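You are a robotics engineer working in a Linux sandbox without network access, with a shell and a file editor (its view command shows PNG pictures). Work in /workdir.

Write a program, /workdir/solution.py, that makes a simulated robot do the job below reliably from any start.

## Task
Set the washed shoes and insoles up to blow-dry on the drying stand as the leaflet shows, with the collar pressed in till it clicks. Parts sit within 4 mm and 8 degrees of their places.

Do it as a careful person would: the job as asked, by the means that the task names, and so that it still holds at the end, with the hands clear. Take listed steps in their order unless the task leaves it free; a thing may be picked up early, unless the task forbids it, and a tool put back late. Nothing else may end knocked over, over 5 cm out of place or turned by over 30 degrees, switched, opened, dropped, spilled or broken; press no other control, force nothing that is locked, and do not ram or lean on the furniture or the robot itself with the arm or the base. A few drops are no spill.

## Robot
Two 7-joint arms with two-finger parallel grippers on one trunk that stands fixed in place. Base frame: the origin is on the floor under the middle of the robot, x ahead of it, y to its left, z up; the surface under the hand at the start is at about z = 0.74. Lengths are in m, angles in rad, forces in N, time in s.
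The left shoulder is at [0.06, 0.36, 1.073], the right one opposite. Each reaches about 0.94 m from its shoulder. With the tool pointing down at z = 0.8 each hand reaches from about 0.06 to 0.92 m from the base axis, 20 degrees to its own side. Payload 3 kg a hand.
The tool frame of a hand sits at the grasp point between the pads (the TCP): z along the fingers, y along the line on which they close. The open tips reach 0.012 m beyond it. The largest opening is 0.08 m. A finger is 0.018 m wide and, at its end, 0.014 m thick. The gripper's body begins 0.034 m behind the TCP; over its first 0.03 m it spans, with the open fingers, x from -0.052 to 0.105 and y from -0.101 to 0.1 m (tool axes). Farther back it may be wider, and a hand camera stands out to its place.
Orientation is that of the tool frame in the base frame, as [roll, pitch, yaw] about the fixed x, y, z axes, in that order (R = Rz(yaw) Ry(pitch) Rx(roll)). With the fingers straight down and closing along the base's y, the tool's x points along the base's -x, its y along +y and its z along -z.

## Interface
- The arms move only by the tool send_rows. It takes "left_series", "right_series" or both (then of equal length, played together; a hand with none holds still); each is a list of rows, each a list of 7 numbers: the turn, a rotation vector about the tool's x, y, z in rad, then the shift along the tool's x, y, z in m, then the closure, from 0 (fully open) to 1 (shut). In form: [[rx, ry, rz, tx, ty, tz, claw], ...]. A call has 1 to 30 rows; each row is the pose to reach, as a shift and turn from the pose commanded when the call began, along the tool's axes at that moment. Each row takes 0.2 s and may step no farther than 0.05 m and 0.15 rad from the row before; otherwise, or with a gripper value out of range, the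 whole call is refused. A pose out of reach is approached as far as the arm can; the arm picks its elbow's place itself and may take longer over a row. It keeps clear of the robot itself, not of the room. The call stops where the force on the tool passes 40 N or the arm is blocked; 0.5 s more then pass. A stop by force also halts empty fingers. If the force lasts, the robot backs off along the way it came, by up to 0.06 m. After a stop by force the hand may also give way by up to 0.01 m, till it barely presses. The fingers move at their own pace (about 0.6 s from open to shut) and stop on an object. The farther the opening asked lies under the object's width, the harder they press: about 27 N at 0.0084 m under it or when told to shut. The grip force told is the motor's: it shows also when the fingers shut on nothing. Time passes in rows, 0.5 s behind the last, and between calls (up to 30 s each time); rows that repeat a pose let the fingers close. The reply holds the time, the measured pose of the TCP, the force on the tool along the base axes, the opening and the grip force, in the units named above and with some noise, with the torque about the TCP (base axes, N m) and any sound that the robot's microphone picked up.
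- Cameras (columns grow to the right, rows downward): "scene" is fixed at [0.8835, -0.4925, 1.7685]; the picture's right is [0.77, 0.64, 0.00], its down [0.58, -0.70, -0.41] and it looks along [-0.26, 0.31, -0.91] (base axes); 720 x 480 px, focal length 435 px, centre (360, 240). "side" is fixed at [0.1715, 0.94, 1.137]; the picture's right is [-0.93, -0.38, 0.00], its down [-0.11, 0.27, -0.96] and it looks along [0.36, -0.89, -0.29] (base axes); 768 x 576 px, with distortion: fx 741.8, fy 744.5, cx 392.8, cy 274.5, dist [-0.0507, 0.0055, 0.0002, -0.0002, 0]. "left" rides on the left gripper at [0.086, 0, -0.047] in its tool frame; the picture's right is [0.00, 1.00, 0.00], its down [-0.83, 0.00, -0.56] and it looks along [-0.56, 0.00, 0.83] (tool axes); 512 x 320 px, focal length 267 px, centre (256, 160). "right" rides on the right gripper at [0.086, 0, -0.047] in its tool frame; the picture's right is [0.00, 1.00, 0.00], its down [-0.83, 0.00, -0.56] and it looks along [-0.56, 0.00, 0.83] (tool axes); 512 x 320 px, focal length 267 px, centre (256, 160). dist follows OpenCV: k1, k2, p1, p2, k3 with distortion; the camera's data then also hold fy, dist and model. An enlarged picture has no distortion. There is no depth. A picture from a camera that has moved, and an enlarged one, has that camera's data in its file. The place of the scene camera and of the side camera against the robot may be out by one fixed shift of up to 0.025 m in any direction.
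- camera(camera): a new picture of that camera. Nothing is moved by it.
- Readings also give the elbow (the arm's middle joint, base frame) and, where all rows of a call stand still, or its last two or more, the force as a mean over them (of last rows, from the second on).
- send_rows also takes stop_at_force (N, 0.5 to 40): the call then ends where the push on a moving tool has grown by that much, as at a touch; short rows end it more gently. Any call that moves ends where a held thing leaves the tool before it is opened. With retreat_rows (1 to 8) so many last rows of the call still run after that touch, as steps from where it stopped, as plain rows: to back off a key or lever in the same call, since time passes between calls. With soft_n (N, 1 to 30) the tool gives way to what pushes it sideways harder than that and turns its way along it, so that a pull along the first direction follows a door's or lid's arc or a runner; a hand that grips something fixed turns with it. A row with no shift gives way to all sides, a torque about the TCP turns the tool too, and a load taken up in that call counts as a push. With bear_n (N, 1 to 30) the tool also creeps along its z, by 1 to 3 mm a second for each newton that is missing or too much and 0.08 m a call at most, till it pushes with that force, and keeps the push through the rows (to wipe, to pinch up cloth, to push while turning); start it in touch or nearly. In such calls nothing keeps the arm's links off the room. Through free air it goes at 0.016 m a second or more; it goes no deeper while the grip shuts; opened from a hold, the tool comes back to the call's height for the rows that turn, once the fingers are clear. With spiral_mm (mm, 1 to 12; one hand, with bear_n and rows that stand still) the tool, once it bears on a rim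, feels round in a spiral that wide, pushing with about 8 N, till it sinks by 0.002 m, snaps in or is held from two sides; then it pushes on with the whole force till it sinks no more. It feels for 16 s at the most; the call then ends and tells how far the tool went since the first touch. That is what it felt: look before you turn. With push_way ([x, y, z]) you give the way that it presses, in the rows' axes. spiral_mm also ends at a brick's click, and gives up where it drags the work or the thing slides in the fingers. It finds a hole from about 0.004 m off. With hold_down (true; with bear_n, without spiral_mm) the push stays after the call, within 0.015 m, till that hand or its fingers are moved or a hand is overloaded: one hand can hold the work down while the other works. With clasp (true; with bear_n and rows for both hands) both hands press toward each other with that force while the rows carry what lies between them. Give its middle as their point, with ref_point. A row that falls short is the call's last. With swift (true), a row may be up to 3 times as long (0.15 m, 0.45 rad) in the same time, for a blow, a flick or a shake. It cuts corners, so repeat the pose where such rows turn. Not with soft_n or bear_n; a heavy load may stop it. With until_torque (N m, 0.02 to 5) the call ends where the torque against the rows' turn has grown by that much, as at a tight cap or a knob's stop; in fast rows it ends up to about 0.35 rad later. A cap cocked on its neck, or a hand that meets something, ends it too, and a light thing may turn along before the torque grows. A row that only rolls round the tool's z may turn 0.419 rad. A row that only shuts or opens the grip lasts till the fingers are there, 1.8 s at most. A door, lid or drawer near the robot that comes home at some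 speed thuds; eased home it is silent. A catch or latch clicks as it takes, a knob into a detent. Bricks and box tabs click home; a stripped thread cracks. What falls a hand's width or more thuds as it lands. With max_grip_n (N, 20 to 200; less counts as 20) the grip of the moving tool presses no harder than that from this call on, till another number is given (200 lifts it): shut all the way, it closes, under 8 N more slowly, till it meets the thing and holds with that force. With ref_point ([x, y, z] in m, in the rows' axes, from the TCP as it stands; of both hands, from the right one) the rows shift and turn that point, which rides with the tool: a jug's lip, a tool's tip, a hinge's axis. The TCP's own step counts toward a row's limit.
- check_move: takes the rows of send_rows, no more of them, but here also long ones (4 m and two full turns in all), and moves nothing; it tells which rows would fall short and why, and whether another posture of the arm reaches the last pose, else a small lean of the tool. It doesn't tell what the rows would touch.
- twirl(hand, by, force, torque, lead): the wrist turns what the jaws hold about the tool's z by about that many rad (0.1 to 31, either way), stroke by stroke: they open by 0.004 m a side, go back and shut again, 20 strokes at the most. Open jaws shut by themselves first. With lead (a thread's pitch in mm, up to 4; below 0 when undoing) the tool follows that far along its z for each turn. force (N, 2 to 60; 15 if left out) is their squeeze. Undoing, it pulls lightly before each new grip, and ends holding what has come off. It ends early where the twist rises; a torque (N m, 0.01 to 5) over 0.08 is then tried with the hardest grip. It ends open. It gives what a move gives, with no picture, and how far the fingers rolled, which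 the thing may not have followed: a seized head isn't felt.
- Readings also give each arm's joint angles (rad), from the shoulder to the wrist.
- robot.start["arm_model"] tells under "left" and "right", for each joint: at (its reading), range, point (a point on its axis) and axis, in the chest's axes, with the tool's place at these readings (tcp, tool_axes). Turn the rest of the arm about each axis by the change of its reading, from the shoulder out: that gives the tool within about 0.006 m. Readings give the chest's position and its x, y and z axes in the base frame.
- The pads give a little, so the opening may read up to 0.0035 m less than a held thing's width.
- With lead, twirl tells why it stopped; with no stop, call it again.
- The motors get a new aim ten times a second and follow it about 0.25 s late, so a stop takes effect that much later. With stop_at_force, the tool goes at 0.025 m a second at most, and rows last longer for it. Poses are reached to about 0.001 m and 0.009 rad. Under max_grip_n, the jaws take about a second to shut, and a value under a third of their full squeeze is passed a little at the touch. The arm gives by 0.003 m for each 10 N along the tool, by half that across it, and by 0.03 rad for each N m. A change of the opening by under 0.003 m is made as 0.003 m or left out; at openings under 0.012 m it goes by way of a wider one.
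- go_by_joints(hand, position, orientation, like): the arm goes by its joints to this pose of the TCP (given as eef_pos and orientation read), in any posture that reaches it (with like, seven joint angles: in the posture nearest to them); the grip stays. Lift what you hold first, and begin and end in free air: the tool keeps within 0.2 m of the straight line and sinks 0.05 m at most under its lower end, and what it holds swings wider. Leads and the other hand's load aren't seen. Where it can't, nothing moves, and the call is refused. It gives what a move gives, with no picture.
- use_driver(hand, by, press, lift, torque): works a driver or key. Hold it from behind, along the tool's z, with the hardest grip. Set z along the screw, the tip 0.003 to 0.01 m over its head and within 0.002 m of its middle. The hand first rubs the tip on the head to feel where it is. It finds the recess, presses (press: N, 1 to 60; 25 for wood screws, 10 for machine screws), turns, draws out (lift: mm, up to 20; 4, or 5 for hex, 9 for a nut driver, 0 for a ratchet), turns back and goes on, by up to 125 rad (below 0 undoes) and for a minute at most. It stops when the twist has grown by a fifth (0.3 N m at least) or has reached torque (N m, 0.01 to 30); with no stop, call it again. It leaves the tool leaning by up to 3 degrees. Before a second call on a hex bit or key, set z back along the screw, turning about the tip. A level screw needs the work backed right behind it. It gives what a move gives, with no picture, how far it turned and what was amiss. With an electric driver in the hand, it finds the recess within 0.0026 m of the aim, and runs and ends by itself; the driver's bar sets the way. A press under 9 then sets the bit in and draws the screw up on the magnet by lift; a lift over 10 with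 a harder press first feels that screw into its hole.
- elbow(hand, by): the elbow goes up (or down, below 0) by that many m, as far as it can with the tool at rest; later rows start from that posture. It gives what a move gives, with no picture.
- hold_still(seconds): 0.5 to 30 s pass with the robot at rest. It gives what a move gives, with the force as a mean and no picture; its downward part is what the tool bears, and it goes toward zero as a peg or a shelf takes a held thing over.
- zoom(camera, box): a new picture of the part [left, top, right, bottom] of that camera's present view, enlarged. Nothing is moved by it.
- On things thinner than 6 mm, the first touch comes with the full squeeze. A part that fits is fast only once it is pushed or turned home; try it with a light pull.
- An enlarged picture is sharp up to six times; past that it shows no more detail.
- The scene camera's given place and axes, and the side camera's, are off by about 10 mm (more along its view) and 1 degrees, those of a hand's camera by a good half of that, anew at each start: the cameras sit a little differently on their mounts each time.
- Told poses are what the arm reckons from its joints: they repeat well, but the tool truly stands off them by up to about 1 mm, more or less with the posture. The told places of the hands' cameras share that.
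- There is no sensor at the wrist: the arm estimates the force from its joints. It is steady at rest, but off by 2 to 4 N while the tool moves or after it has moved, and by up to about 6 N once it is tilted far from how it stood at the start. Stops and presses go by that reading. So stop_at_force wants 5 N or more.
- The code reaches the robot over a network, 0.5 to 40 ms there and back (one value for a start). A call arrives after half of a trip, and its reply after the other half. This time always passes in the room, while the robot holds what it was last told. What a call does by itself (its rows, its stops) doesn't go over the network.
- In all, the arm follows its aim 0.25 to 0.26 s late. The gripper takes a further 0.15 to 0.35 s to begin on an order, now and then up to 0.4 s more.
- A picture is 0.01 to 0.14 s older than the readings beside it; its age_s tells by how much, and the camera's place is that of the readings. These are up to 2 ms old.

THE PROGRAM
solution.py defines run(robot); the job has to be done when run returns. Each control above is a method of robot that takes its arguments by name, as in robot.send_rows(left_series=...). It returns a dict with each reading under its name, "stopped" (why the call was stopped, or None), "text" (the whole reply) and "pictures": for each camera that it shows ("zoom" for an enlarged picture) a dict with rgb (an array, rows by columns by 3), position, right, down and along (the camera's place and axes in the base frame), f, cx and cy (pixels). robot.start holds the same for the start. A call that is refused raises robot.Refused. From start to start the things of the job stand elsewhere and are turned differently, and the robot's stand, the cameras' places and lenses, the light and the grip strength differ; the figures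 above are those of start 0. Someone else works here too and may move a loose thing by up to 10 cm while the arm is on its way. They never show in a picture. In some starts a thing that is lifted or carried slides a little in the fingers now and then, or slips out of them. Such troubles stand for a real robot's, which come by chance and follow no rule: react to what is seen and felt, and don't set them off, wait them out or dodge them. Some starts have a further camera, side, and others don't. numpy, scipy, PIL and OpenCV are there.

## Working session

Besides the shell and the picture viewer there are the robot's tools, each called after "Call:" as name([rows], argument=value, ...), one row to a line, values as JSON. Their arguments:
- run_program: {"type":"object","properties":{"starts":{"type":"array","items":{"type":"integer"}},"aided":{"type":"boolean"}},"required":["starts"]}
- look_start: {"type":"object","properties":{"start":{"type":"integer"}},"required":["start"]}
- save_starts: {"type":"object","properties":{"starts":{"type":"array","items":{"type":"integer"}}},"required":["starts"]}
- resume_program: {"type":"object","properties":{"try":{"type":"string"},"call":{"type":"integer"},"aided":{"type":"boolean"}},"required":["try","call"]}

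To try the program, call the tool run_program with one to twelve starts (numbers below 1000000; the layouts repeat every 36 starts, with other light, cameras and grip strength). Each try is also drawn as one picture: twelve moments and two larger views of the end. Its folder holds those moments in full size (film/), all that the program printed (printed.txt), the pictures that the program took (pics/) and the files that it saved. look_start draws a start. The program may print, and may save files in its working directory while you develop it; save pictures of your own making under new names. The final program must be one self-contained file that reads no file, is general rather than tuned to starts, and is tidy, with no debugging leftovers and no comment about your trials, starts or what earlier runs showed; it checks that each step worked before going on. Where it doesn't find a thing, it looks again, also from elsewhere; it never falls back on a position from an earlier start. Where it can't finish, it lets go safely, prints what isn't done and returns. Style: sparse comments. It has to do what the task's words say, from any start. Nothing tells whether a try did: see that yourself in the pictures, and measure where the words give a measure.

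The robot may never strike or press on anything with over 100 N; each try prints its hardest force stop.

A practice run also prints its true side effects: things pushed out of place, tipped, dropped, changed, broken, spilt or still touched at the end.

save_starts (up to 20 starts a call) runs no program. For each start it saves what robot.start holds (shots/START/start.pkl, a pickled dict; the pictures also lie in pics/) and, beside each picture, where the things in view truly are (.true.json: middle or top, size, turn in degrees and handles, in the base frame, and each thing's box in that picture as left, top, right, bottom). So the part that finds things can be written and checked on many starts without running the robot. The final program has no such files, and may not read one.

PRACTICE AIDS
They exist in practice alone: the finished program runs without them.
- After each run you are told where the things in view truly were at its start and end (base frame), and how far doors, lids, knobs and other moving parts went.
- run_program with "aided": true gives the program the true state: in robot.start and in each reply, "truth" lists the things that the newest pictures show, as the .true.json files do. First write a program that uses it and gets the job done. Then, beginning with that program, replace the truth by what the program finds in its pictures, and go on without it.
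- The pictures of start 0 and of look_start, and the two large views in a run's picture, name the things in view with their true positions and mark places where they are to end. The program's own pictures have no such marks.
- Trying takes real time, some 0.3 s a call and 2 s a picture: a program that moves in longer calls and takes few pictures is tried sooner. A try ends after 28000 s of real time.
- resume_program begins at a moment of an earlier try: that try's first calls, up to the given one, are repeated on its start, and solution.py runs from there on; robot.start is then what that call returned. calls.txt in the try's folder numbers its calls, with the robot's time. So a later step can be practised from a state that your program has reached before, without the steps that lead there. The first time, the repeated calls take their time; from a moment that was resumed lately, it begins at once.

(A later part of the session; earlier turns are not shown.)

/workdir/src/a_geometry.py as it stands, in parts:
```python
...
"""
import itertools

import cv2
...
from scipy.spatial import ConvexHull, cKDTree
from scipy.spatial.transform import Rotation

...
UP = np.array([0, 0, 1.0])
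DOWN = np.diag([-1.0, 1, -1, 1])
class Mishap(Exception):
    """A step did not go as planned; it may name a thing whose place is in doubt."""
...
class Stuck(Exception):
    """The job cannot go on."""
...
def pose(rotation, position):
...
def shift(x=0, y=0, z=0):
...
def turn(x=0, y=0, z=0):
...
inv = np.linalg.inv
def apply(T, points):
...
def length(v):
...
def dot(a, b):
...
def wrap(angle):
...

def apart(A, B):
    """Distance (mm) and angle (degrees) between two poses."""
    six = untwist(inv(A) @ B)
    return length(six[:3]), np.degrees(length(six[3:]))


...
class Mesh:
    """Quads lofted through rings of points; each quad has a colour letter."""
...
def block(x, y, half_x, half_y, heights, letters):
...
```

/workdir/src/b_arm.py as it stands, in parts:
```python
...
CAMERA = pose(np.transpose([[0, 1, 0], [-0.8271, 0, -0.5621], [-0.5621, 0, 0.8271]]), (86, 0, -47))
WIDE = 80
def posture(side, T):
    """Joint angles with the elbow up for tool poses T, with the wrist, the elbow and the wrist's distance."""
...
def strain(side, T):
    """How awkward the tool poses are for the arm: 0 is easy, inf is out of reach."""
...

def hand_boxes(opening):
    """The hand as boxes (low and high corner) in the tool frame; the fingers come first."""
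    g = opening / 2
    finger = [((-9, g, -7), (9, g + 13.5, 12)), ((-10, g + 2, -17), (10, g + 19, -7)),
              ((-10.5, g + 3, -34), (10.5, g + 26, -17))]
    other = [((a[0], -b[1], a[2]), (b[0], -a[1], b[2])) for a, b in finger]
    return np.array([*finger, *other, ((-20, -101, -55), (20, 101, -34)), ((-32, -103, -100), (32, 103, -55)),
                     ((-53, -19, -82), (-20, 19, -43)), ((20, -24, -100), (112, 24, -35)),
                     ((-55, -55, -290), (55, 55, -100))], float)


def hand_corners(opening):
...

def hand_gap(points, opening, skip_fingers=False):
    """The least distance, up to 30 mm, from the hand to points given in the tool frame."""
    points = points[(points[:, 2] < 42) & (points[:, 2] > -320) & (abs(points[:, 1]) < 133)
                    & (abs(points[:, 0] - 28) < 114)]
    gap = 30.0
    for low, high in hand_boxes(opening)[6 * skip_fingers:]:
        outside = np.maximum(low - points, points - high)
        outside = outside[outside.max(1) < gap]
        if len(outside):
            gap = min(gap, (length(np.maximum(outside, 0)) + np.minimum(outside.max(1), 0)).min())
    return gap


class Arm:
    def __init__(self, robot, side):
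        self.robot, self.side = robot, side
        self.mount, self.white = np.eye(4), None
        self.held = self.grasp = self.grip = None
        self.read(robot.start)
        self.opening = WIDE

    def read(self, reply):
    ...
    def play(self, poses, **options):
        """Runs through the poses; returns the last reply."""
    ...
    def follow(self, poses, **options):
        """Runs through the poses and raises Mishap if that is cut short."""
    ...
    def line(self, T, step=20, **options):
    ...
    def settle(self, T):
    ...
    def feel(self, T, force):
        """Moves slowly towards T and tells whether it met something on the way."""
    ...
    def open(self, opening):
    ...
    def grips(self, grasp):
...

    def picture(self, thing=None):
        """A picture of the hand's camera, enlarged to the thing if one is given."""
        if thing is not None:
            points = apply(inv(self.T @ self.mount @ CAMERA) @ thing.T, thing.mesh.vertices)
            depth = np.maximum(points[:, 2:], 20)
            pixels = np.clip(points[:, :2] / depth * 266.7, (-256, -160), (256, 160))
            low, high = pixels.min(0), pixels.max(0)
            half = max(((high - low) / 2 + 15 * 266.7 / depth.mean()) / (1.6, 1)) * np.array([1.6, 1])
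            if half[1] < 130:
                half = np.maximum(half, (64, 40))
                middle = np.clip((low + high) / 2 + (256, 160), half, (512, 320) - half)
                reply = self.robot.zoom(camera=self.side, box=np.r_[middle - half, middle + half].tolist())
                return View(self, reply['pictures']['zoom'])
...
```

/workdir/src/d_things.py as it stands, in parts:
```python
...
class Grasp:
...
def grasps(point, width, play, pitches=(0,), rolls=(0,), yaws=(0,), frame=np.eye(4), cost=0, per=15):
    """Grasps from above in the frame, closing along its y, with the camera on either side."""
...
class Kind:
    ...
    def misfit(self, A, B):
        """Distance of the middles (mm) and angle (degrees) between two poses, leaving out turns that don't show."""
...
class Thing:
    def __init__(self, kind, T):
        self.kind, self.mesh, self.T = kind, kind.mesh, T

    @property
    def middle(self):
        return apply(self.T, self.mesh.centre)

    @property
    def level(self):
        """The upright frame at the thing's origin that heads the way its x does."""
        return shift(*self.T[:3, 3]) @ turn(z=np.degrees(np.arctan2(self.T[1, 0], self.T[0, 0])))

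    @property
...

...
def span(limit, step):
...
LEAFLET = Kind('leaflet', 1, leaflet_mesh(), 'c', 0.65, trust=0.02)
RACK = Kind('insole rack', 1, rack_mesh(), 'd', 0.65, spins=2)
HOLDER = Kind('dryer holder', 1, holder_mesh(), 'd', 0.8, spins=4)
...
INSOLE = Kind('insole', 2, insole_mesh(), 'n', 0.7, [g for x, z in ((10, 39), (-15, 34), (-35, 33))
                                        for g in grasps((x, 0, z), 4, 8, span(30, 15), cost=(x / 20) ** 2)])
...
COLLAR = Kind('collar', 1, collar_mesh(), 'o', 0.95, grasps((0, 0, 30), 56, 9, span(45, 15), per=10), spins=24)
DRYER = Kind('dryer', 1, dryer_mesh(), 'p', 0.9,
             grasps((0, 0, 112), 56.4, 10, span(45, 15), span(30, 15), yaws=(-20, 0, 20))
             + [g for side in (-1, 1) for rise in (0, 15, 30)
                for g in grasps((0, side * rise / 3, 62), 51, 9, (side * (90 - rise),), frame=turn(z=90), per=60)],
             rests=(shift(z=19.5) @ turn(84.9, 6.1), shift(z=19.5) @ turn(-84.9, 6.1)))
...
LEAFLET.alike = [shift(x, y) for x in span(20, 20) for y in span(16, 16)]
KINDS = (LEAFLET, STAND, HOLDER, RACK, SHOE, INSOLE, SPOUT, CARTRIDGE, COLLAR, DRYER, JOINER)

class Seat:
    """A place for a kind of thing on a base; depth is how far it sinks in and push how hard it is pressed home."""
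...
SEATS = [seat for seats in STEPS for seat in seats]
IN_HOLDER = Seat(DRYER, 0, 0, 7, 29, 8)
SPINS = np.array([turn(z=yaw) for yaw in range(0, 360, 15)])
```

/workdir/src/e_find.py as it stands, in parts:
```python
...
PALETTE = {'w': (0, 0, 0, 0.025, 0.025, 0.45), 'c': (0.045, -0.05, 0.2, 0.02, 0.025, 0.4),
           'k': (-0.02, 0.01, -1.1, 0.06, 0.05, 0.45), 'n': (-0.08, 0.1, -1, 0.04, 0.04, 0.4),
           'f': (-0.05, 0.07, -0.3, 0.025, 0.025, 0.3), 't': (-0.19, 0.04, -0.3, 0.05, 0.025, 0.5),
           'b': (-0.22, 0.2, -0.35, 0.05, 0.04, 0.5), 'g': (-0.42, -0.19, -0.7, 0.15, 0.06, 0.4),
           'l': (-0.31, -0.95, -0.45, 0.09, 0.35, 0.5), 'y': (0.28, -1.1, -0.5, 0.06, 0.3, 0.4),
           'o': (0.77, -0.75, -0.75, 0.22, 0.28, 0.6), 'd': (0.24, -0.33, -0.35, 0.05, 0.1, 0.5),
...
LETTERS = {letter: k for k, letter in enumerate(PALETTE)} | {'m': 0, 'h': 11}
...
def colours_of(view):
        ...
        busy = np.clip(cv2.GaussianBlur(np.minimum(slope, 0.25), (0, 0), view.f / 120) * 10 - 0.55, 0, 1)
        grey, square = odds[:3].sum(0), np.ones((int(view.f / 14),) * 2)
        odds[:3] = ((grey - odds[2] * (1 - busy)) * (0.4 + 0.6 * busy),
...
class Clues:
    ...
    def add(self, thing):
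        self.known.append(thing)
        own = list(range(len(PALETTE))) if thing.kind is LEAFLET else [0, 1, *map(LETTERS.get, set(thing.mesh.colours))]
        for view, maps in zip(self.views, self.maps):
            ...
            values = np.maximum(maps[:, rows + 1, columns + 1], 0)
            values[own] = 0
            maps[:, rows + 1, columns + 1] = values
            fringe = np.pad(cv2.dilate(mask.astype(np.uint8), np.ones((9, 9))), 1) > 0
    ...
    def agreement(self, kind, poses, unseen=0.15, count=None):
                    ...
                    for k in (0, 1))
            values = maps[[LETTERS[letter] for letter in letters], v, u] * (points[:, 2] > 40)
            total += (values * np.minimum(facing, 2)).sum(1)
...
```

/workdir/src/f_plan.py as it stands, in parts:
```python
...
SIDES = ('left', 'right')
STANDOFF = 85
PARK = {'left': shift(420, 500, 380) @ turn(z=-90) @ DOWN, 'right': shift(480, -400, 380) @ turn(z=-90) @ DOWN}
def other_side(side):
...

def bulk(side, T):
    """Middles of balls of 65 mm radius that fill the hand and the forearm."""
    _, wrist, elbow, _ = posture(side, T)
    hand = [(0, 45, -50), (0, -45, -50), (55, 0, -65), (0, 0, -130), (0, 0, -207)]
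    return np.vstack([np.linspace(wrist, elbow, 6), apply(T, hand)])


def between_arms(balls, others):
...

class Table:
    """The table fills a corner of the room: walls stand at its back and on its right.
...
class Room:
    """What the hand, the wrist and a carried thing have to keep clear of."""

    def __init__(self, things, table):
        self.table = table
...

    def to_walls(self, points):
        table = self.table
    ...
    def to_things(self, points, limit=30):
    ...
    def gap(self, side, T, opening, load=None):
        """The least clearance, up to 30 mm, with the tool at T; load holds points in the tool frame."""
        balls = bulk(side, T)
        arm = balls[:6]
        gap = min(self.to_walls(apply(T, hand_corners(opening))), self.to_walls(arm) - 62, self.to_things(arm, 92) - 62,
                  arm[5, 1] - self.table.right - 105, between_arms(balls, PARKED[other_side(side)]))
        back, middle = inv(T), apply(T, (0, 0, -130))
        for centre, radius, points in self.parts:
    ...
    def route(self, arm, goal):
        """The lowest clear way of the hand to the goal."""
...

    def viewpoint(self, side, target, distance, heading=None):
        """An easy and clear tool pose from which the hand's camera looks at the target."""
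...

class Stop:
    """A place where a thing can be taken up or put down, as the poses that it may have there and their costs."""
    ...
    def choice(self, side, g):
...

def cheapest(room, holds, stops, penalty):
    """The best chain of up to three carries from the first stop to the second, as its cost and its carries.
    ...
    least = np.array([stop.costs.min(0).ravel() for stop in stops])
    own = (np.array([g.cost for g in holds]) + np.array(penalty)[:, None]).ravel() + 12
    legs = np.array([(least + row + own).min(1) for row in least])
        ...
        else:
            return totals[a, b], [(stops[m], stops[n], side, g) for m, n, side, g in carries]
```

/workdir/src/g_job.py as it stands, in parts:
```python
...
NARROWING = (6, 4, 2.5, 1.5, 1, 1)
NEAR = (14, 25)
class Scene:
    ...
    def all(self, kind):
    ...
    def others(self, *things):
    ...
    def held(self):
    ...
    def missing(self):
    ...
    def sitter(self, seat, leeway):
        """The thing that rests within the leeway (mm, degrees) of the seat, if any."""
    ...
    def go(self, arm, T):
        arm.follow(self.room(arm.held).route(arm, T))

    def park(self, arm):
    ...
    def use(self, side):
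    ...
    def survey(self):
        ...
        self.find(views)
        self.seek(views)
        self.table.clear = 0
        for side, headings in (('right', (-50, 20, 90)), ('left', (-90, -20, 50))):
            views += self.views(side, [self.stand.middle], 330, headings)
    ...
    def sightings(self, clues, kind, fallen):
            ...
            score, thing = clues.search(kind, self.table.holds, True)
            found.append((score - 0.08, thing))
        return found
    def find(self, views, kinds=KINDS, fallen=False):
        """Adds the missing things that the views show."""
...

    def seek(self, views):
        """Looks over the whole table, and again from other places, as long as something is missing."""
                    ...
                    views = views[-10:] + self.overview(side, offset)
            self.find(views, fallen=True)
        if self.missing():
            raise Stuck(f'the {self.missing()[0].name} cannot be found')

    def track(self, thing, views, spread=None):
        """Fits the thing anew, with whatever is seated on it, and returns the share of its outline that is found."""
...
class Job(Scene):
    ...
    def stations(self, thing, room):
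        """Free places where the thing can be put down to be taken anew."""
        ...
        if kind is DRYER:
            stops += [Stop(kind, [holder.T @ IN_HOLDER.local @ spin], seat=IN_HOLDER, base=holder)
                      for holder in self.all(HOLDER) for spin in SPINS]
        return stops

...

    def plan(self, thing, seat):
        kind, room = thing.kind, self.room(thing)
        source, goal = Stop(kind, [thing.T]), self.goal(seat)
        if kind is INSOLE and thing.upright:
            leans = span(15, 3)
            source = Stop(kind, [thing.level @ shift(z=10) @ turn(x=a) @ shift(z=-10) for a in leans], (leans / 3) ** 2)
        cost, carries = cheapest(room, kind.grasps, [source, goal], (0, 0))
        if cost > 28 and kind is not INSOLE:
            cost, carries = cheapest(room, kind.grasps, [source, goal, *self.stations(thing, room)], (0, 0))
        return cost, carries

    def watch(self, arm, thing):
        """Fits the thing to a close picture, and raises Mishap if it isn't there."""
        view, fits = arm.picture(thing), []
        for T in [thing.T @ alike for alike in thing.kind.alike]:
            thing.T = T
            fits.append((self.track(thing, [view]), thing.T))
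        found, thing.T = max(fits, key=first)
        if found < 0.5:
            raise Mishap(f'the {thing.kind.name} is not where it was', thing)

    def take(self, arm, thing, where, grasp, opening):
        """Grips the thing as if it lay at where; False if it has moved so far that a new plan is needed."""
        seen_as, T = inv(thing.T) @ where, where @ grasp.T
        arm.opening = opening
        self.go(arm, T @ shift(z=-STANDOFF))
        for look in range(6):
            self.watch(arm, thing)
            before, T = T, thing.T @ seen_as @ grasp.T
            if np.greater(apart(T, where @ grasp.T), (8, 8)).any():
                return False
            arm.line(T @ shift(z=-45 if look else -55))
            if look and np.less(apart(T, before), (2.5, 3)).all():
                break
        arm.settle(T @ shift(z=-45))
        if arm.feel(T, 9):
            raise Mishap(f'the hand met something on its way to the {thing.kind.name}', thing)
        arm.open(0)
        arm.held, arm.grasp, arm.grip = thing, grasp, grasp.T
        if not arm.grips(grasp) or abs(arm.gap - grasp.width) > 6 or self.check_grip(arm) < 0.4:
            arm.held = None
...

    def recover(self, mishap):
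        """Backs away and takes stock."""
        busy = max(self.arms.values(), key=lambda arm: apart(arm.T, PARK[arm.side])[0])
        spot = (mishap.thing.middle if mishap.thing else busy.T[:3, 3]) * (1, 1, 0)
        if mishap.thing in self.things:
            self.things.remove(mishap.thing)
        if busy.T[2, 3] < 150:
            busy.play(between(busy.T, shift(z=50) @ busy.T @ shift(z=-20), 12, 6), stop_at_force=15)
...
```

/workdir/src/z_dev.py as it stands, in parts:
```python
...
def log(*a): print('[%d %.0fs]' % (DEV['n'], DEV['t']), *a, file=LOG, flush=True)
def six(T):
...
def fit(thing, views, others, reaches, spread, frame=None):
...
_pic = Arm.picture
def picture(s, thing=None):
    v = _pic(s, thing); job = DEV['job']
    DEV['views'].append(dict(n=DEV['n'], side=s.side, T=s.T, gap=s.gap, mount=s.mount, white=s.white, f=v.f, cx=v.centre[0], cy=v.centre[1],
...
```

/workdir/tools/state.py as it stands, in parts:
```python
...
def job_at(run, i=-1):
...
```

View /workdir/tmp/a.png

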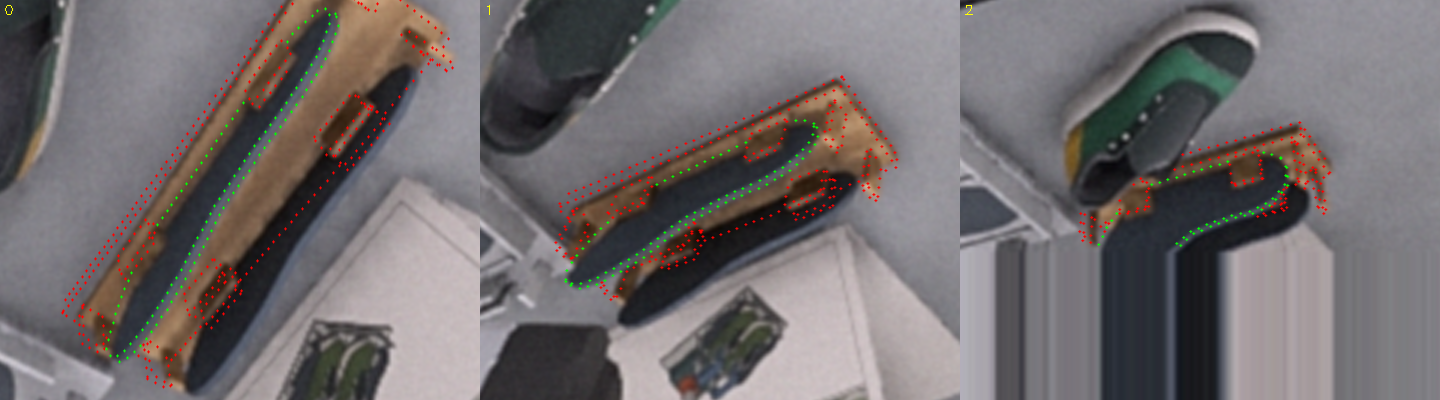

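```bash
cd /workdir && cp -r src bak/src2 && python3 - <<'E'
def edit(p,*pairs):
    p='/workdir/src/'+p; s=open(p).read()
    for a,b in pairs:
        assert a in s,(p,a[:60]); s=s.replace(a,b)
    open(p,'w').write(s)
open('/workdir/tools/ed.py','w').write('''def edit(p,*pairs):
    p='/workdir/src/'+p; s=open(p).read()
    for a,b in pairs:
        assert a in s,(p,a[:70]); s=s.replace(a,b)
    open(p,'w').write(s)
def cut(p,a,b,new):
    p='/workdir/src/'+p; s=open(p).read(); i=s.index(a); j=s.index(b,i) if b else len(s)
    open(p,'w').write(s[:i]+new+s[j:])
''')
E
cat > tmp/e.py <<'E'
from tools.ed import *
edit('e_find.py',("        grey, square =","        odds[LETTERS['n']] += odds[2] * np.clip(-2 * features[2] - 2, 0, 0.9)\n        grey, square ="),
 ("[0, 1, *map(LETTERS.get, set(thing.mesh.colours))]","[LETTERS[letter] for letter in letters]"),
 ("        own = list(range(len(PALETTE))) if thing.kind is LEAFLET else [LETTERS[letter] for letter in letters]\n",
  "        letters = PALETTE if thing.kind is LEAFLET else {'w', 'c', *thing.mesh.colours}\n        own = [LETTERS[letter] for letter in letters]\n"),
 ("            values[own] = 0\n","            values[LETTERS['n']] *= 'k' not in letters or values[LETTERS['k']] == 0\n            values[own] = 0\n"),
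)
edit('d_things.py',("KINDS = (","RACK.alike = [shift(y=y) @ turn(z=yaw) for y in (-4, 0, 4) for yaw in (-3, 0, 3)]\nKINDS = ("))
cut('d_things.py',"             + [g for side in (-1, 1) for rise in (0, 15, 30)","             rests=",
"""             + [g for side in (-1, 1) for rise in (0, -15, -30, -45) for yaw in span(20, 10)
                for g in grasps((0, 0, 65), 51.5, 9, (side * (90 - rise),), frame=turn(z=90 + yaw), per=90,
                                cost=(yaw / 12) ** 2 + (rise / 20) ** 2)],
""")
edit('b_arm.py',("def hand_gap(","""@functools.cache
def hand_mesh(opening):
    \"\"\"The hand without its wrist, in the tool frame.\"\"\"
    return Mesh(*[block(*(low + high)[:2] / 2, *(high - low)[:2] / 2, (low[2], high[2]), 'w')
                  for low, high in hand_boxes(opening)[:-1]])


def hand_gap("""),
 ("def hand_gap(points, opening, skip_fingers=False):","def hand_gap(points, opening):"),("hand_boxes(opening)[6 * skip_fingers:]","hand_boxes(opening)"),
 ("self.held = self.grasp = self.grip = None","self.held = self.grasp = self.grip = self.bias = None"))
edit('a_geometry.py',("import itertools\n","import functools\nimport itertools\n"))
cut('f_plan.py',"def bulk(","class Table",'''def bulk(side, T):
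    """Middles of balls of 62 mm radius that fill the arm from the hand to the elbow."""
    _, wrist, elbow, _ = posture(side, T)
    return np.vstack([apply(T, [(0, 0, -155), (0, 0, -207)]), np.linspace(wrist, elbow, 6)])


''')
cut('f_plan.py',"    def __init__(self, things, table):","    def to_walls",'''    def __init__(self, things, table, hands=None):
        """hands gives the pose and opening of each hand as an obstacle to the other; by default they are parked."""
        self.table = table
        self.parts = [(t.middle, t.mesh.radius, apply(t.T, t.mesh.cloud)) for t in things]
        self.tree = cKDTree(np.vstack([[(0, 0, -1e3)], *[part[2] for part in self.parts]]), balanced_tree=False)
        self.hands = hands or {side: (PARK[side], WIDE) for side in SIDES}
        self.balls = {side: bulk(side, T) for side, (T, _) in self.hands.items()}

    def to_other_arm(self, side, T, opening, balls):
        others, (there, width) = self.balls[other_side(side)], self.hands[other_side(side)]
        gap = min(cdist(balls, others).min() - 124, cdist(apply(T, hand_corners(opening)), others).min() - 62,
                  cdist(apply(there, hand_corners(width)), balls).min() - 62)
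        if length(T[:3, 3] - there[:3, 3]) < 330:
            gap = min(gap, hand_gap(apply(inv(T) @ there, hand_mesh(round(width)).cloud[::3]), opening))
        return gap

''')
cut('f_plan.py',"        balls = bulk(side, T)\n        arm =","        back, middle",'''        balls = bulk(side, T)
        gap = min(self.to_walls(apply(T, hand_corners(opening))), self.to_walls(balls[2:]) - 62,
                  self.to_things(balls[2:], 92) - 62, balls[-1, 1] - self.table.right - 105,
                  self.to_other_arm(side, T, opening, balls))
''')
edit('a_geometry.py',("from scipy.spatial.transform","from scipy.spatial.distance import cdist\nfrom scipy.spatial.transform"))
cut('f_plan.py',"    def viewpoint(","class Stop",'''    def viewpoint(self, side, target, distance, heading=None, face=None):
        """An easy and clear tool pose from which the hand's camera looks at the target, and its cost.

        The view is from above or, if the normal of a face is given, as squarely at that face as may be.
        """
        slopes = (56, 68, 80) if face is None else (32, 42, 52, 64)
        tries = list(itertools.product(range(0, 360, 15), slopes, (1, 1.2, 1.5)))
        poses = np.array([turn(y=55.8 - slope, z=yaw) @ DOWN for yaw, slope, _ in tries])
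        for T, (_, _, far) in zip(poses, tries):
            T[:3, 3] = target - apply(T @ CAMERA, (0, 0, far * distance))
        yaws, slopes, fars = np.transpose(tries)
        costs = strain(side, poses) + 8 * (fars - 1)
        costs += (80 - slopes) / 24 if face is None else 20 * (1 - abs((poses @ CAMERA)[:, :3, 2] @ face)) ** 2
        if heading is not None:
            costs += (wrap(np.radians(yaws - heading)) / 0.3) ** 2
        for k in np.argsort(costs):
            if np.isfinite(costs[k]) and self.gap(side, poses[k], WIDE) > 25:
                return costs[k], poses[k]
        return np.inf, None


''')
edit('f_plan.py',("def cheapest(room, holds, stops, penalty):","""class InHand(Stop):
    \"\"\"Where a chain begins if a hand has the thing already, in the last of the holds.\"\"\"

    def __init__(self, arm):
        self.side = SIDES.index(arm.side)

    def rate(self, holds):
        self.costs = np.full((1, 2, len(holds)), np.inf)
        self.costs[0, self.side, -1] = 0

    def check(self, *_):
        return False


def cheapest(room, holds, stops):"""),
 ("own = (np.array([g.cost for g in holds]) + np.array(penalty)[:, None]).ravel() + 12","own = np.tile([g.cost + 12 for g in holds], 2)"),
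 ("[(stops[m], stops[n], side, g) for m, n, side, g in carries]","[(stops[m], stops[n], side, g) for m, n, side, g in carries]"))

edit('g_job.py',
("""        arm.follow(self.room(arm.held).route(arm, T))
""","""        arm.follow(self.present(arm.held).route(arm, T))
"""),
("""    @property
    def stand(self):""","""    def present(self, *without):
        \"\"\"The room with the arms where they are now.\"\"\"
        return Room(self.others(*without), self.table, {side: (arm.T, arm.gap) for side, arm in self.arms.items()})

    @property
    def stand(self):"""),
("self.seek(views)\n        self.table.clear = 0\n        for side","self.seek(views, False)\n        self.table.clear = 0\n        for side"),
("def seek(self, views):","def seek(self, views, fallen=True):"),
("            self.find(views, fallen=True)\n        if self.missing():\n            raise","            self.find(views, fallen=fallen or not offset)\n        if self.missing():\n            raise"),
("score - 0.08","score - 0.15"),
("""            stops += [Stop(kind, [holder.T @ IN_HOLDER.local @ spin], seat=IN_HOLDER, base=holder)
                      for holder in self.all(HOLDER) for spin in SPINS]
""","""            stops += [Stop(kind, [base.T @ seat.local @ shift(z=z) @ spin for z in (0, 8, 16)], (0, 1, 2), seat, base)
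                      for base, seat in ((self.all(HOLDER)[0], IN_HOLDER), (self.stand, IN_COLLAR)) for spin in SPINS]
        if kind is INSOLE:
            rack = self.all(RACK)[0]
            stops = [Stop(kind, [rack.T @ seat.local @ twin], 0, seat, rack) for seat in IN_RACK for twin in RACK.twins
                     if room.to_things(apply(rack.T @ seat.local, [(0, 0, 35)])) > 10]
"""),
)
edit('d_things.py',("SPINS = ","IN_COLLAR = Seat(DRYER, 132, 0, 46, 28)\nIN_RACK = [Seat(INSOLE, -3, y, 10, 20) for y in (-20, 20)]\nSPINS = "),("IN_HOLDER = Seat(DRYER, 0, 0, 7, 29, 8)","IN_HOLDER = Seat(DRYER, 0, 0, 7, 29)"))
cut('g_job.py',"    def plan(self","    def recover(",'''    def plan(self, thing, seat):
        """The cost, the carries and the holds that they use."""
        kind, room, holds = thing.kind, self.room(thing), thing.kind.grasps
        source, goal = Stop(kind, [thing.T]), self.goal(seat)
        if kind is INSOLE and thing.upright:
            leans = span(15, 3)
            source = Stop(kind, [thing.level @ shift(z=10) @ turn(x=a) @ shift(z=-10) for a in leans], (leans / 3) ** 2)
        for arm in self.arms.values():
            if arm.held:
                source, holds = InHand(arm), holds + [Grasp(arm.grip, arm.grasp.width, 8, 0)]
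                goal.extra += 25 * (self.tries[seat] % 3 == 2)
        cost, carries = cheapest(room, holds, [source, goal])
        if cost > 28:
            cost, carries = cheapest(room, holds, [source, goal, *self.stations(thing, room)])
        return cost, carries, holds

    def watch(self, arm, thing):
        """Fits the thing to a close picture, and raises Mishap if it isn't there."""
        view, fits = arm.picture(thing), []
        edge_on = thing.kind is INSOLE and thing.upright
        for T in [thing.T @ alike for alike in thing.kind.alike]:
            thing.T = T
            fits.append((self.track(thing, [view], (0, 3, 0, 0.1, 0, 0.03) if edge_on else None), thing.T))
        found, thing.T = max(fits, key=first)
        if found < 0.5:
            raise Mishap(f'the {thing.kind.name} is not where it was', thing)

    def take(self, arm, thing, where, grasp, opening):
        """Grips the thing as if it lay at where; False if it has moved so far that a new plan is needed."""
        seen_as, T = inv(thing.T) @ where, where @ grasp.T
        arm.opening = opening
        self.go(arm, T @ shift(z=-STANDOFF))
        for look in range(6):
            self.watch(arm, thing)
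            before, T = T, thing.T @ seen_as @ grasp.T
            if np.greater(apart(T, where @ grasp.T), (8, 8)).any():
                return False
            arm.line(T @ shift(z=-45 if look else -55))
            if look and np.less(apart(T, before), (2.5, 3)).all():
                break
        arm.settle(T @ shift(z=-45))
        if arm.feel(T, 9):
            raise Mishap(f'the hand met something on its way to the {thing.kind.name}', thing)
        arm.open(0)
        level = thing.T[2, 2] > 0.9999
        arm.held, arm.grasp, arm.grip, arm.bias = thing, grasp, grasp.T, np.eye(4)
        if not arm.grips(grasp) or abs(arm.gap - grasp.width) > 6 or self.check_grip(arm) < 0.4:
            arm.held = None
            arm.open(opening)
            raise Mishap(f'the {thing.kind.name} is not well between the fingers', thing)
        if level and np.less(apart(arm.grip, grasp.T), (4, 4)).all():
            arm.bias, arm.grip = inv(arm.grip) @ grasp.T, grasp.T
        return True

    def check_grip(self, arm):
        """Measures how the held thing sits in the fingers and returns the share of its outline that is found."""
        thing, view = arm.held, arm.picture(arm.held)
        spread = (0, 1, 0, 0, 0, 0) if thing.kind is INSOLE else (2, 1, 2, 0.01, 0.06, 0.01)
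        fits = []
        for grip in (arm.grip @ inv(arm.bias), arm.grasp.T)[thing.kind is not INSOLE:][:1]:
            thing.T = arm.T @ inv(grip)
            fits.append((fit(thing, [view], self.others(thing), NARROWING, spread, arm.T), thing.T))
        found, T = max(fits, key=first)
        arm.grip = inv(T) @ arm.T @ arm.bias
        thing.T = arm.T @ inv(arm.grip)
        return found

    def look_across(self, arm, thing):
        """Lets the other hand look at the face of an insole, which its own hand sees only edge on."""
        helper = self.arms[other_side(arm.side)]
        hand = Thing(None, arm.T, hand_mesh(round(arm.gap)))
        view, fits = helper.picture(thing, 30), []
        start, frame = thing.T, shift(*thing.middle) @ pose(thing.T[:3, :3], 0)
        for x, z, tilt in itertools.product((0, -9, 9), (0, -9, -18), (0, -9, 9)) if arm.held else [(0, 0, 0)]:
            thing.T = frame @ shift(x, 0, z) @ turn(y=tilt) @ inv(frame) @ start
            spread = (9, 0, 9, 0, 0.2, 0) if arm.held else (9, 0, 0, 0, 0, 0)
            fits.append((fit(thing, [view], [hand, *self.others(thing)], NARROWING, spread, frame), thing.T))
            if fits[-1][0] > 0.75:
                break
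        found, T = max(fits, key=first)
        thing.T = T if found > 0.45 else start
        if arm.held:
            arm.grip = inv(thing.T) @ arm.T

    def call_helper(self, arm):
        """Brings the other hand to where it sees the face of the held insole; False if there is no such place."""
        helper, thing = self.arms[other_side(arm.side)], arm.held
        T = self.present().viewpoint(helper.side, thing.middle - 15 * UP, 330, face=thing.T[:3, 1])[1]
        if T is not None:
            helper.opening = WIDE
            self.go(helper, T)
        return T is not None

    def check_base(self, arm, base):
        if self.track(base, [arm.picture()], (2, 2, 0, 0, 0, 0.006)) < 0.45:
            raise Mishap(f'the {base.kind.name} is not where it was', base)

    def put(self, arm, stop, where, opening):
        """Carries the held thing to where, seats it and lets go."""
        thing, seat, base = arm.held, stop.seat, stop.base
        local = inv(base.T) @ where if base else None
        short = max(local[2, 3] - seat.local[2, 3], 0) if seat else 0
        depth = seat.depth - short if seat else 0
        way = where[:3, 2] if depth else UP

        def above(height):
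            return shift(*(height * way)) @ (base.T @ local if base else where) @ arm.grip

        def left():
            return dot(arm.T[:3, 3] - above(0)[:3, 3], way)

        def bear(force, **options):
            return arm.play([arm.T] * 8, bear_n=force, push_way=(-way @ arm.T[:3, :3]).tolist(), **options)

        in_place = np.less(apart(thing.T, where), NEAR).all() and left() < 4
        if in_place:
            arm.settle(shift(z=2) @ arm.T)
        else:
            arm.line(shift(z=35) @ arm.T, 8)
            self.go(arm, above(depth + 35))
        watched = thing.kind is INSOLE and self.call_helper(arm)
        for height in (2,) if in_place else (depth + 12, depth + (12 if thing.kind is INSOLE else 5)):
            if base:
                self.check_base(arm, base)
            self.check_grip(arm)
            if watched:
                self.look_across(arm, thing)
            arm.settle(above(height))
        arm.feel(above(0 if short > 1 else -3), 7)
        log('touch: left', round(left(), 1))
        if depth and left() > 5:
            bear(9, soft_n=5)
            log('bear: left', round(left(), 1), 'off', six(inv(above(left())) @ arm.T))
        if depth and left() > 5 and thing.kind is not INSOLE:
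            bear(9, spiral_mm=3)
            log('spiral: left', round(left(), 1), 'off', six(inv(above(left())) @ arm.T))
        if left() > (6 if depth else 9):
            arm.line(above(depth + 20), 8)
            raise Mishap(f'the {thing.kind.name} does not go down into its place')
        if thing.kind is COLLAR and seat:
            self.clicked |= any('snap' in bear(force)['text'] for force in (seat.push, 30, 30))
        elif seat and seat.push > 7:
            bear(seat.push)
        log('put: left', round(left(), 1))
        arm.held, thing.T = None, where
        if base:
            thing.T = base.T @ shift(*seat.local[:3, 3]) @ Thing(None, local, thing.mesh).level @ shift(*-local[:3, 3] @ Thing(None, local, thing.mesh).level[:3, :3])
        arm.open(min(opening, arm.gap + 12))
        arm.line(arm.T @ shift(z=-STANDOFF), 12)
        if base:
            self.check_base(arm, base)
        self.watch(arm, thing)
        if watched:
            self.look_across(arm, thing)
        if base: log('placed', six(inv(base.T @ seat.local) @ thing.T), np.round(thing.kind.misfit(thing.T, base.T @ seat.local), 1))

    def bring(self, seats):
        """Makes one carry towards filling one of the seats."""
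        kind = seats[0].kind
        settled = [self.sitter(seat, (7, 14)) for seat in SEATS if seat.kind is kind and seat not in seats]
        things = self.held() or [thing for thing in self.all(kind) if thing not in settled]
        seat = max(seats, key=lambda seat: (self.stand.T @ seat.local)[0, 3])
        for thing in list(things):
            spot = apply(inv(self.stand.T), thing.middle)
            if (abs(spot[:2]) < (170, 115)).all():
                things, seat = [thing], min(seats, key=lambda seat: length(seat.local[:3, 3] - spot))
        cost, carries, holds, thing = min([(*self.plan(thing, seat), thing) for thing in things], key=first)
        log('plan', kind.name, round(cost, 1), len(carries))
        if not carries:
            raise Stuck(f'there is no way to bring the {kind.name} to its place')
        source, stop, side, g = carries[0]
        arm = self.use(SIDES[side])
        if not arm.held:
            where, opening = source.choice(side, g)
            if not self.take(arm, thing, where, holds[g], opening):
                return
        self.tries[seat] += stop.seat is seat
        self.put(arm, stop, *stop.choice(side, g))

''')
edit('g_job.py',("""            thing.T = base.T @ shift(*seat.local[:3, 3]) @ Thing(None, local, thing.mesh).level @ shift(*-local[:3, 3] @ Thing(None, local, thing.mesh).level[:3, :3])
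""","""            thing.T = base.T @ seat.local @ turn(z=heading_of(local))
"""),
("""        fits = []
        for grip in (arm.grip @ inv(arm.bias), arm.grasp.T)[thing.kind is not INSOLE:][:1]:
            thing.T = arm.T @ inv(grip)
            fits.append((fit(thing, [view], self.others(thing), NARROWING, spread, arm.T), thing.T))
        found, T = max(fits, key=first)
        arm.grip = inv(T) @ arm.T @ arm.bias
""","""        if thing.kind is not INSOLE:
            thing.T = arm.T @ inv(arm.grasp.T)
        found = fit(thing, [view], self.others(thing), NARROWING, spread, arm.T)
        arm.grip = inv(thing.T) @ arm.T @ arm.bias
"""),("level = thing.T[2, 2] > 0.9999\n","level = thing.T[2, 2] > 0.9999 and thing.kind is not INSOLE\n"),
("            if mishap.thing in","            if mishap.thing in") if False else ("        if busy.T[2, 3] < 150:","        if busy.held and not mishap.thing:\n            return\n        if busy.T[2, 3] < 150:"),
("busy = max(self.arms.values(), key=lambda arm: apart(arm.T, PARK[arm.side])[0])","busy = min(self.arms.values(), key=lambda arm: arm.T[2, 3])"),
)
edit('a_geometry.py',("def apart(A, B):","def heading_of(T):\n    return np.degrees(np.arctan2(T[1, 0], T[0, 0]))\n\n\ndef apart(A, B):"))
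edit('d_things.py',("turn(z=np.degrees(np.arctan2(self.T[1, 0], self.T[0, 0])))","turn(z=heading_of(self.T))"),
 ("    def __init__(self, kind, T):\n        self.kind, self.mesh, self.T = kind, kind.mesh, T","    def __init__(self, kind, T, mesh=None):\n        self.kind, self.mesh, self.T = kind, mesh or kind.mesh, T"))
edit('b_arm.py',("def picture(self, thing=None):","def picture(self, thing=None, margin=15):"),("+ 15 * 266.7","+ margin * 266.7"))
edit('z_dev.py',("def picture(s, thing=None):\n    v = _pic(s, thing)","def picture(s, *a):\n    v = _pic(s, *a)"))
E
./py tmp/e.py && ./build.sh && cat > tmp/dp.py <<'E'
from tools.state import *
print(len(DRYER.grasps))
for run in sys.argv[1:]:
    job=job_at(run); d=job.all(DRYER)[0]; t=time.time()
    cost,car,holds=job.plan(d,SEATS[-1]); print(run,six(d.T),round(cost,1),'%.1fs'%(time.time()-t))
    for a,b,s,g in car: print('   ',SIDES[s],six(holds[g].T@DOWN),'->',six(b.choice(s,g)[0]),b.base and b.base.kind.name)
E
./py tmp/dp.py 019_start0 019_start1 019_start4
```

```text
125
019_start0 [ 736.3 -353.9   18.3   84.3    6.5   39.3] 26.9 0.6s
    right [   0.    0.   65. -100.   90.    0.] -> [328.5  32.2  46.    0.    0.   17.9] stand
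    left [  0.   0. 112.   0.   0. 160.] -> [328.5  32.2  46.    0.   -0.  167.9] stand
019_start1 [ 699.9 -503.    19.7   84.6    5.9   95.5] 28.6 0.5s
    right [  0.   0.  65. -90.  90.   0.] -> [ 668.2 -174.7   46.     0.     0.  -153.7] stand
    right [  0.   0. 112.   0.   0. 160.] -> [ 668.2 -174.7   46.     0.    -0.   -93.7] stand
019_start4 [ 822.6 -392.7   19.2   84.4    6.3   72.3] 46.6 2.9s
    right [  0.   0.  65. 180.  75. -80.] -> [348.1 308.6  19.5  84.9   6.1  30. ] None
    right [   0.    0.   65. -100.   90.    0.] -> [ 769.  -169.5   62.     0.     0.   174.2] stand
    right [  0.   0. 112.   0.   0. 160.] -> [ 769.  -169.5   46.     0.    -0.   -80.8] stand
```

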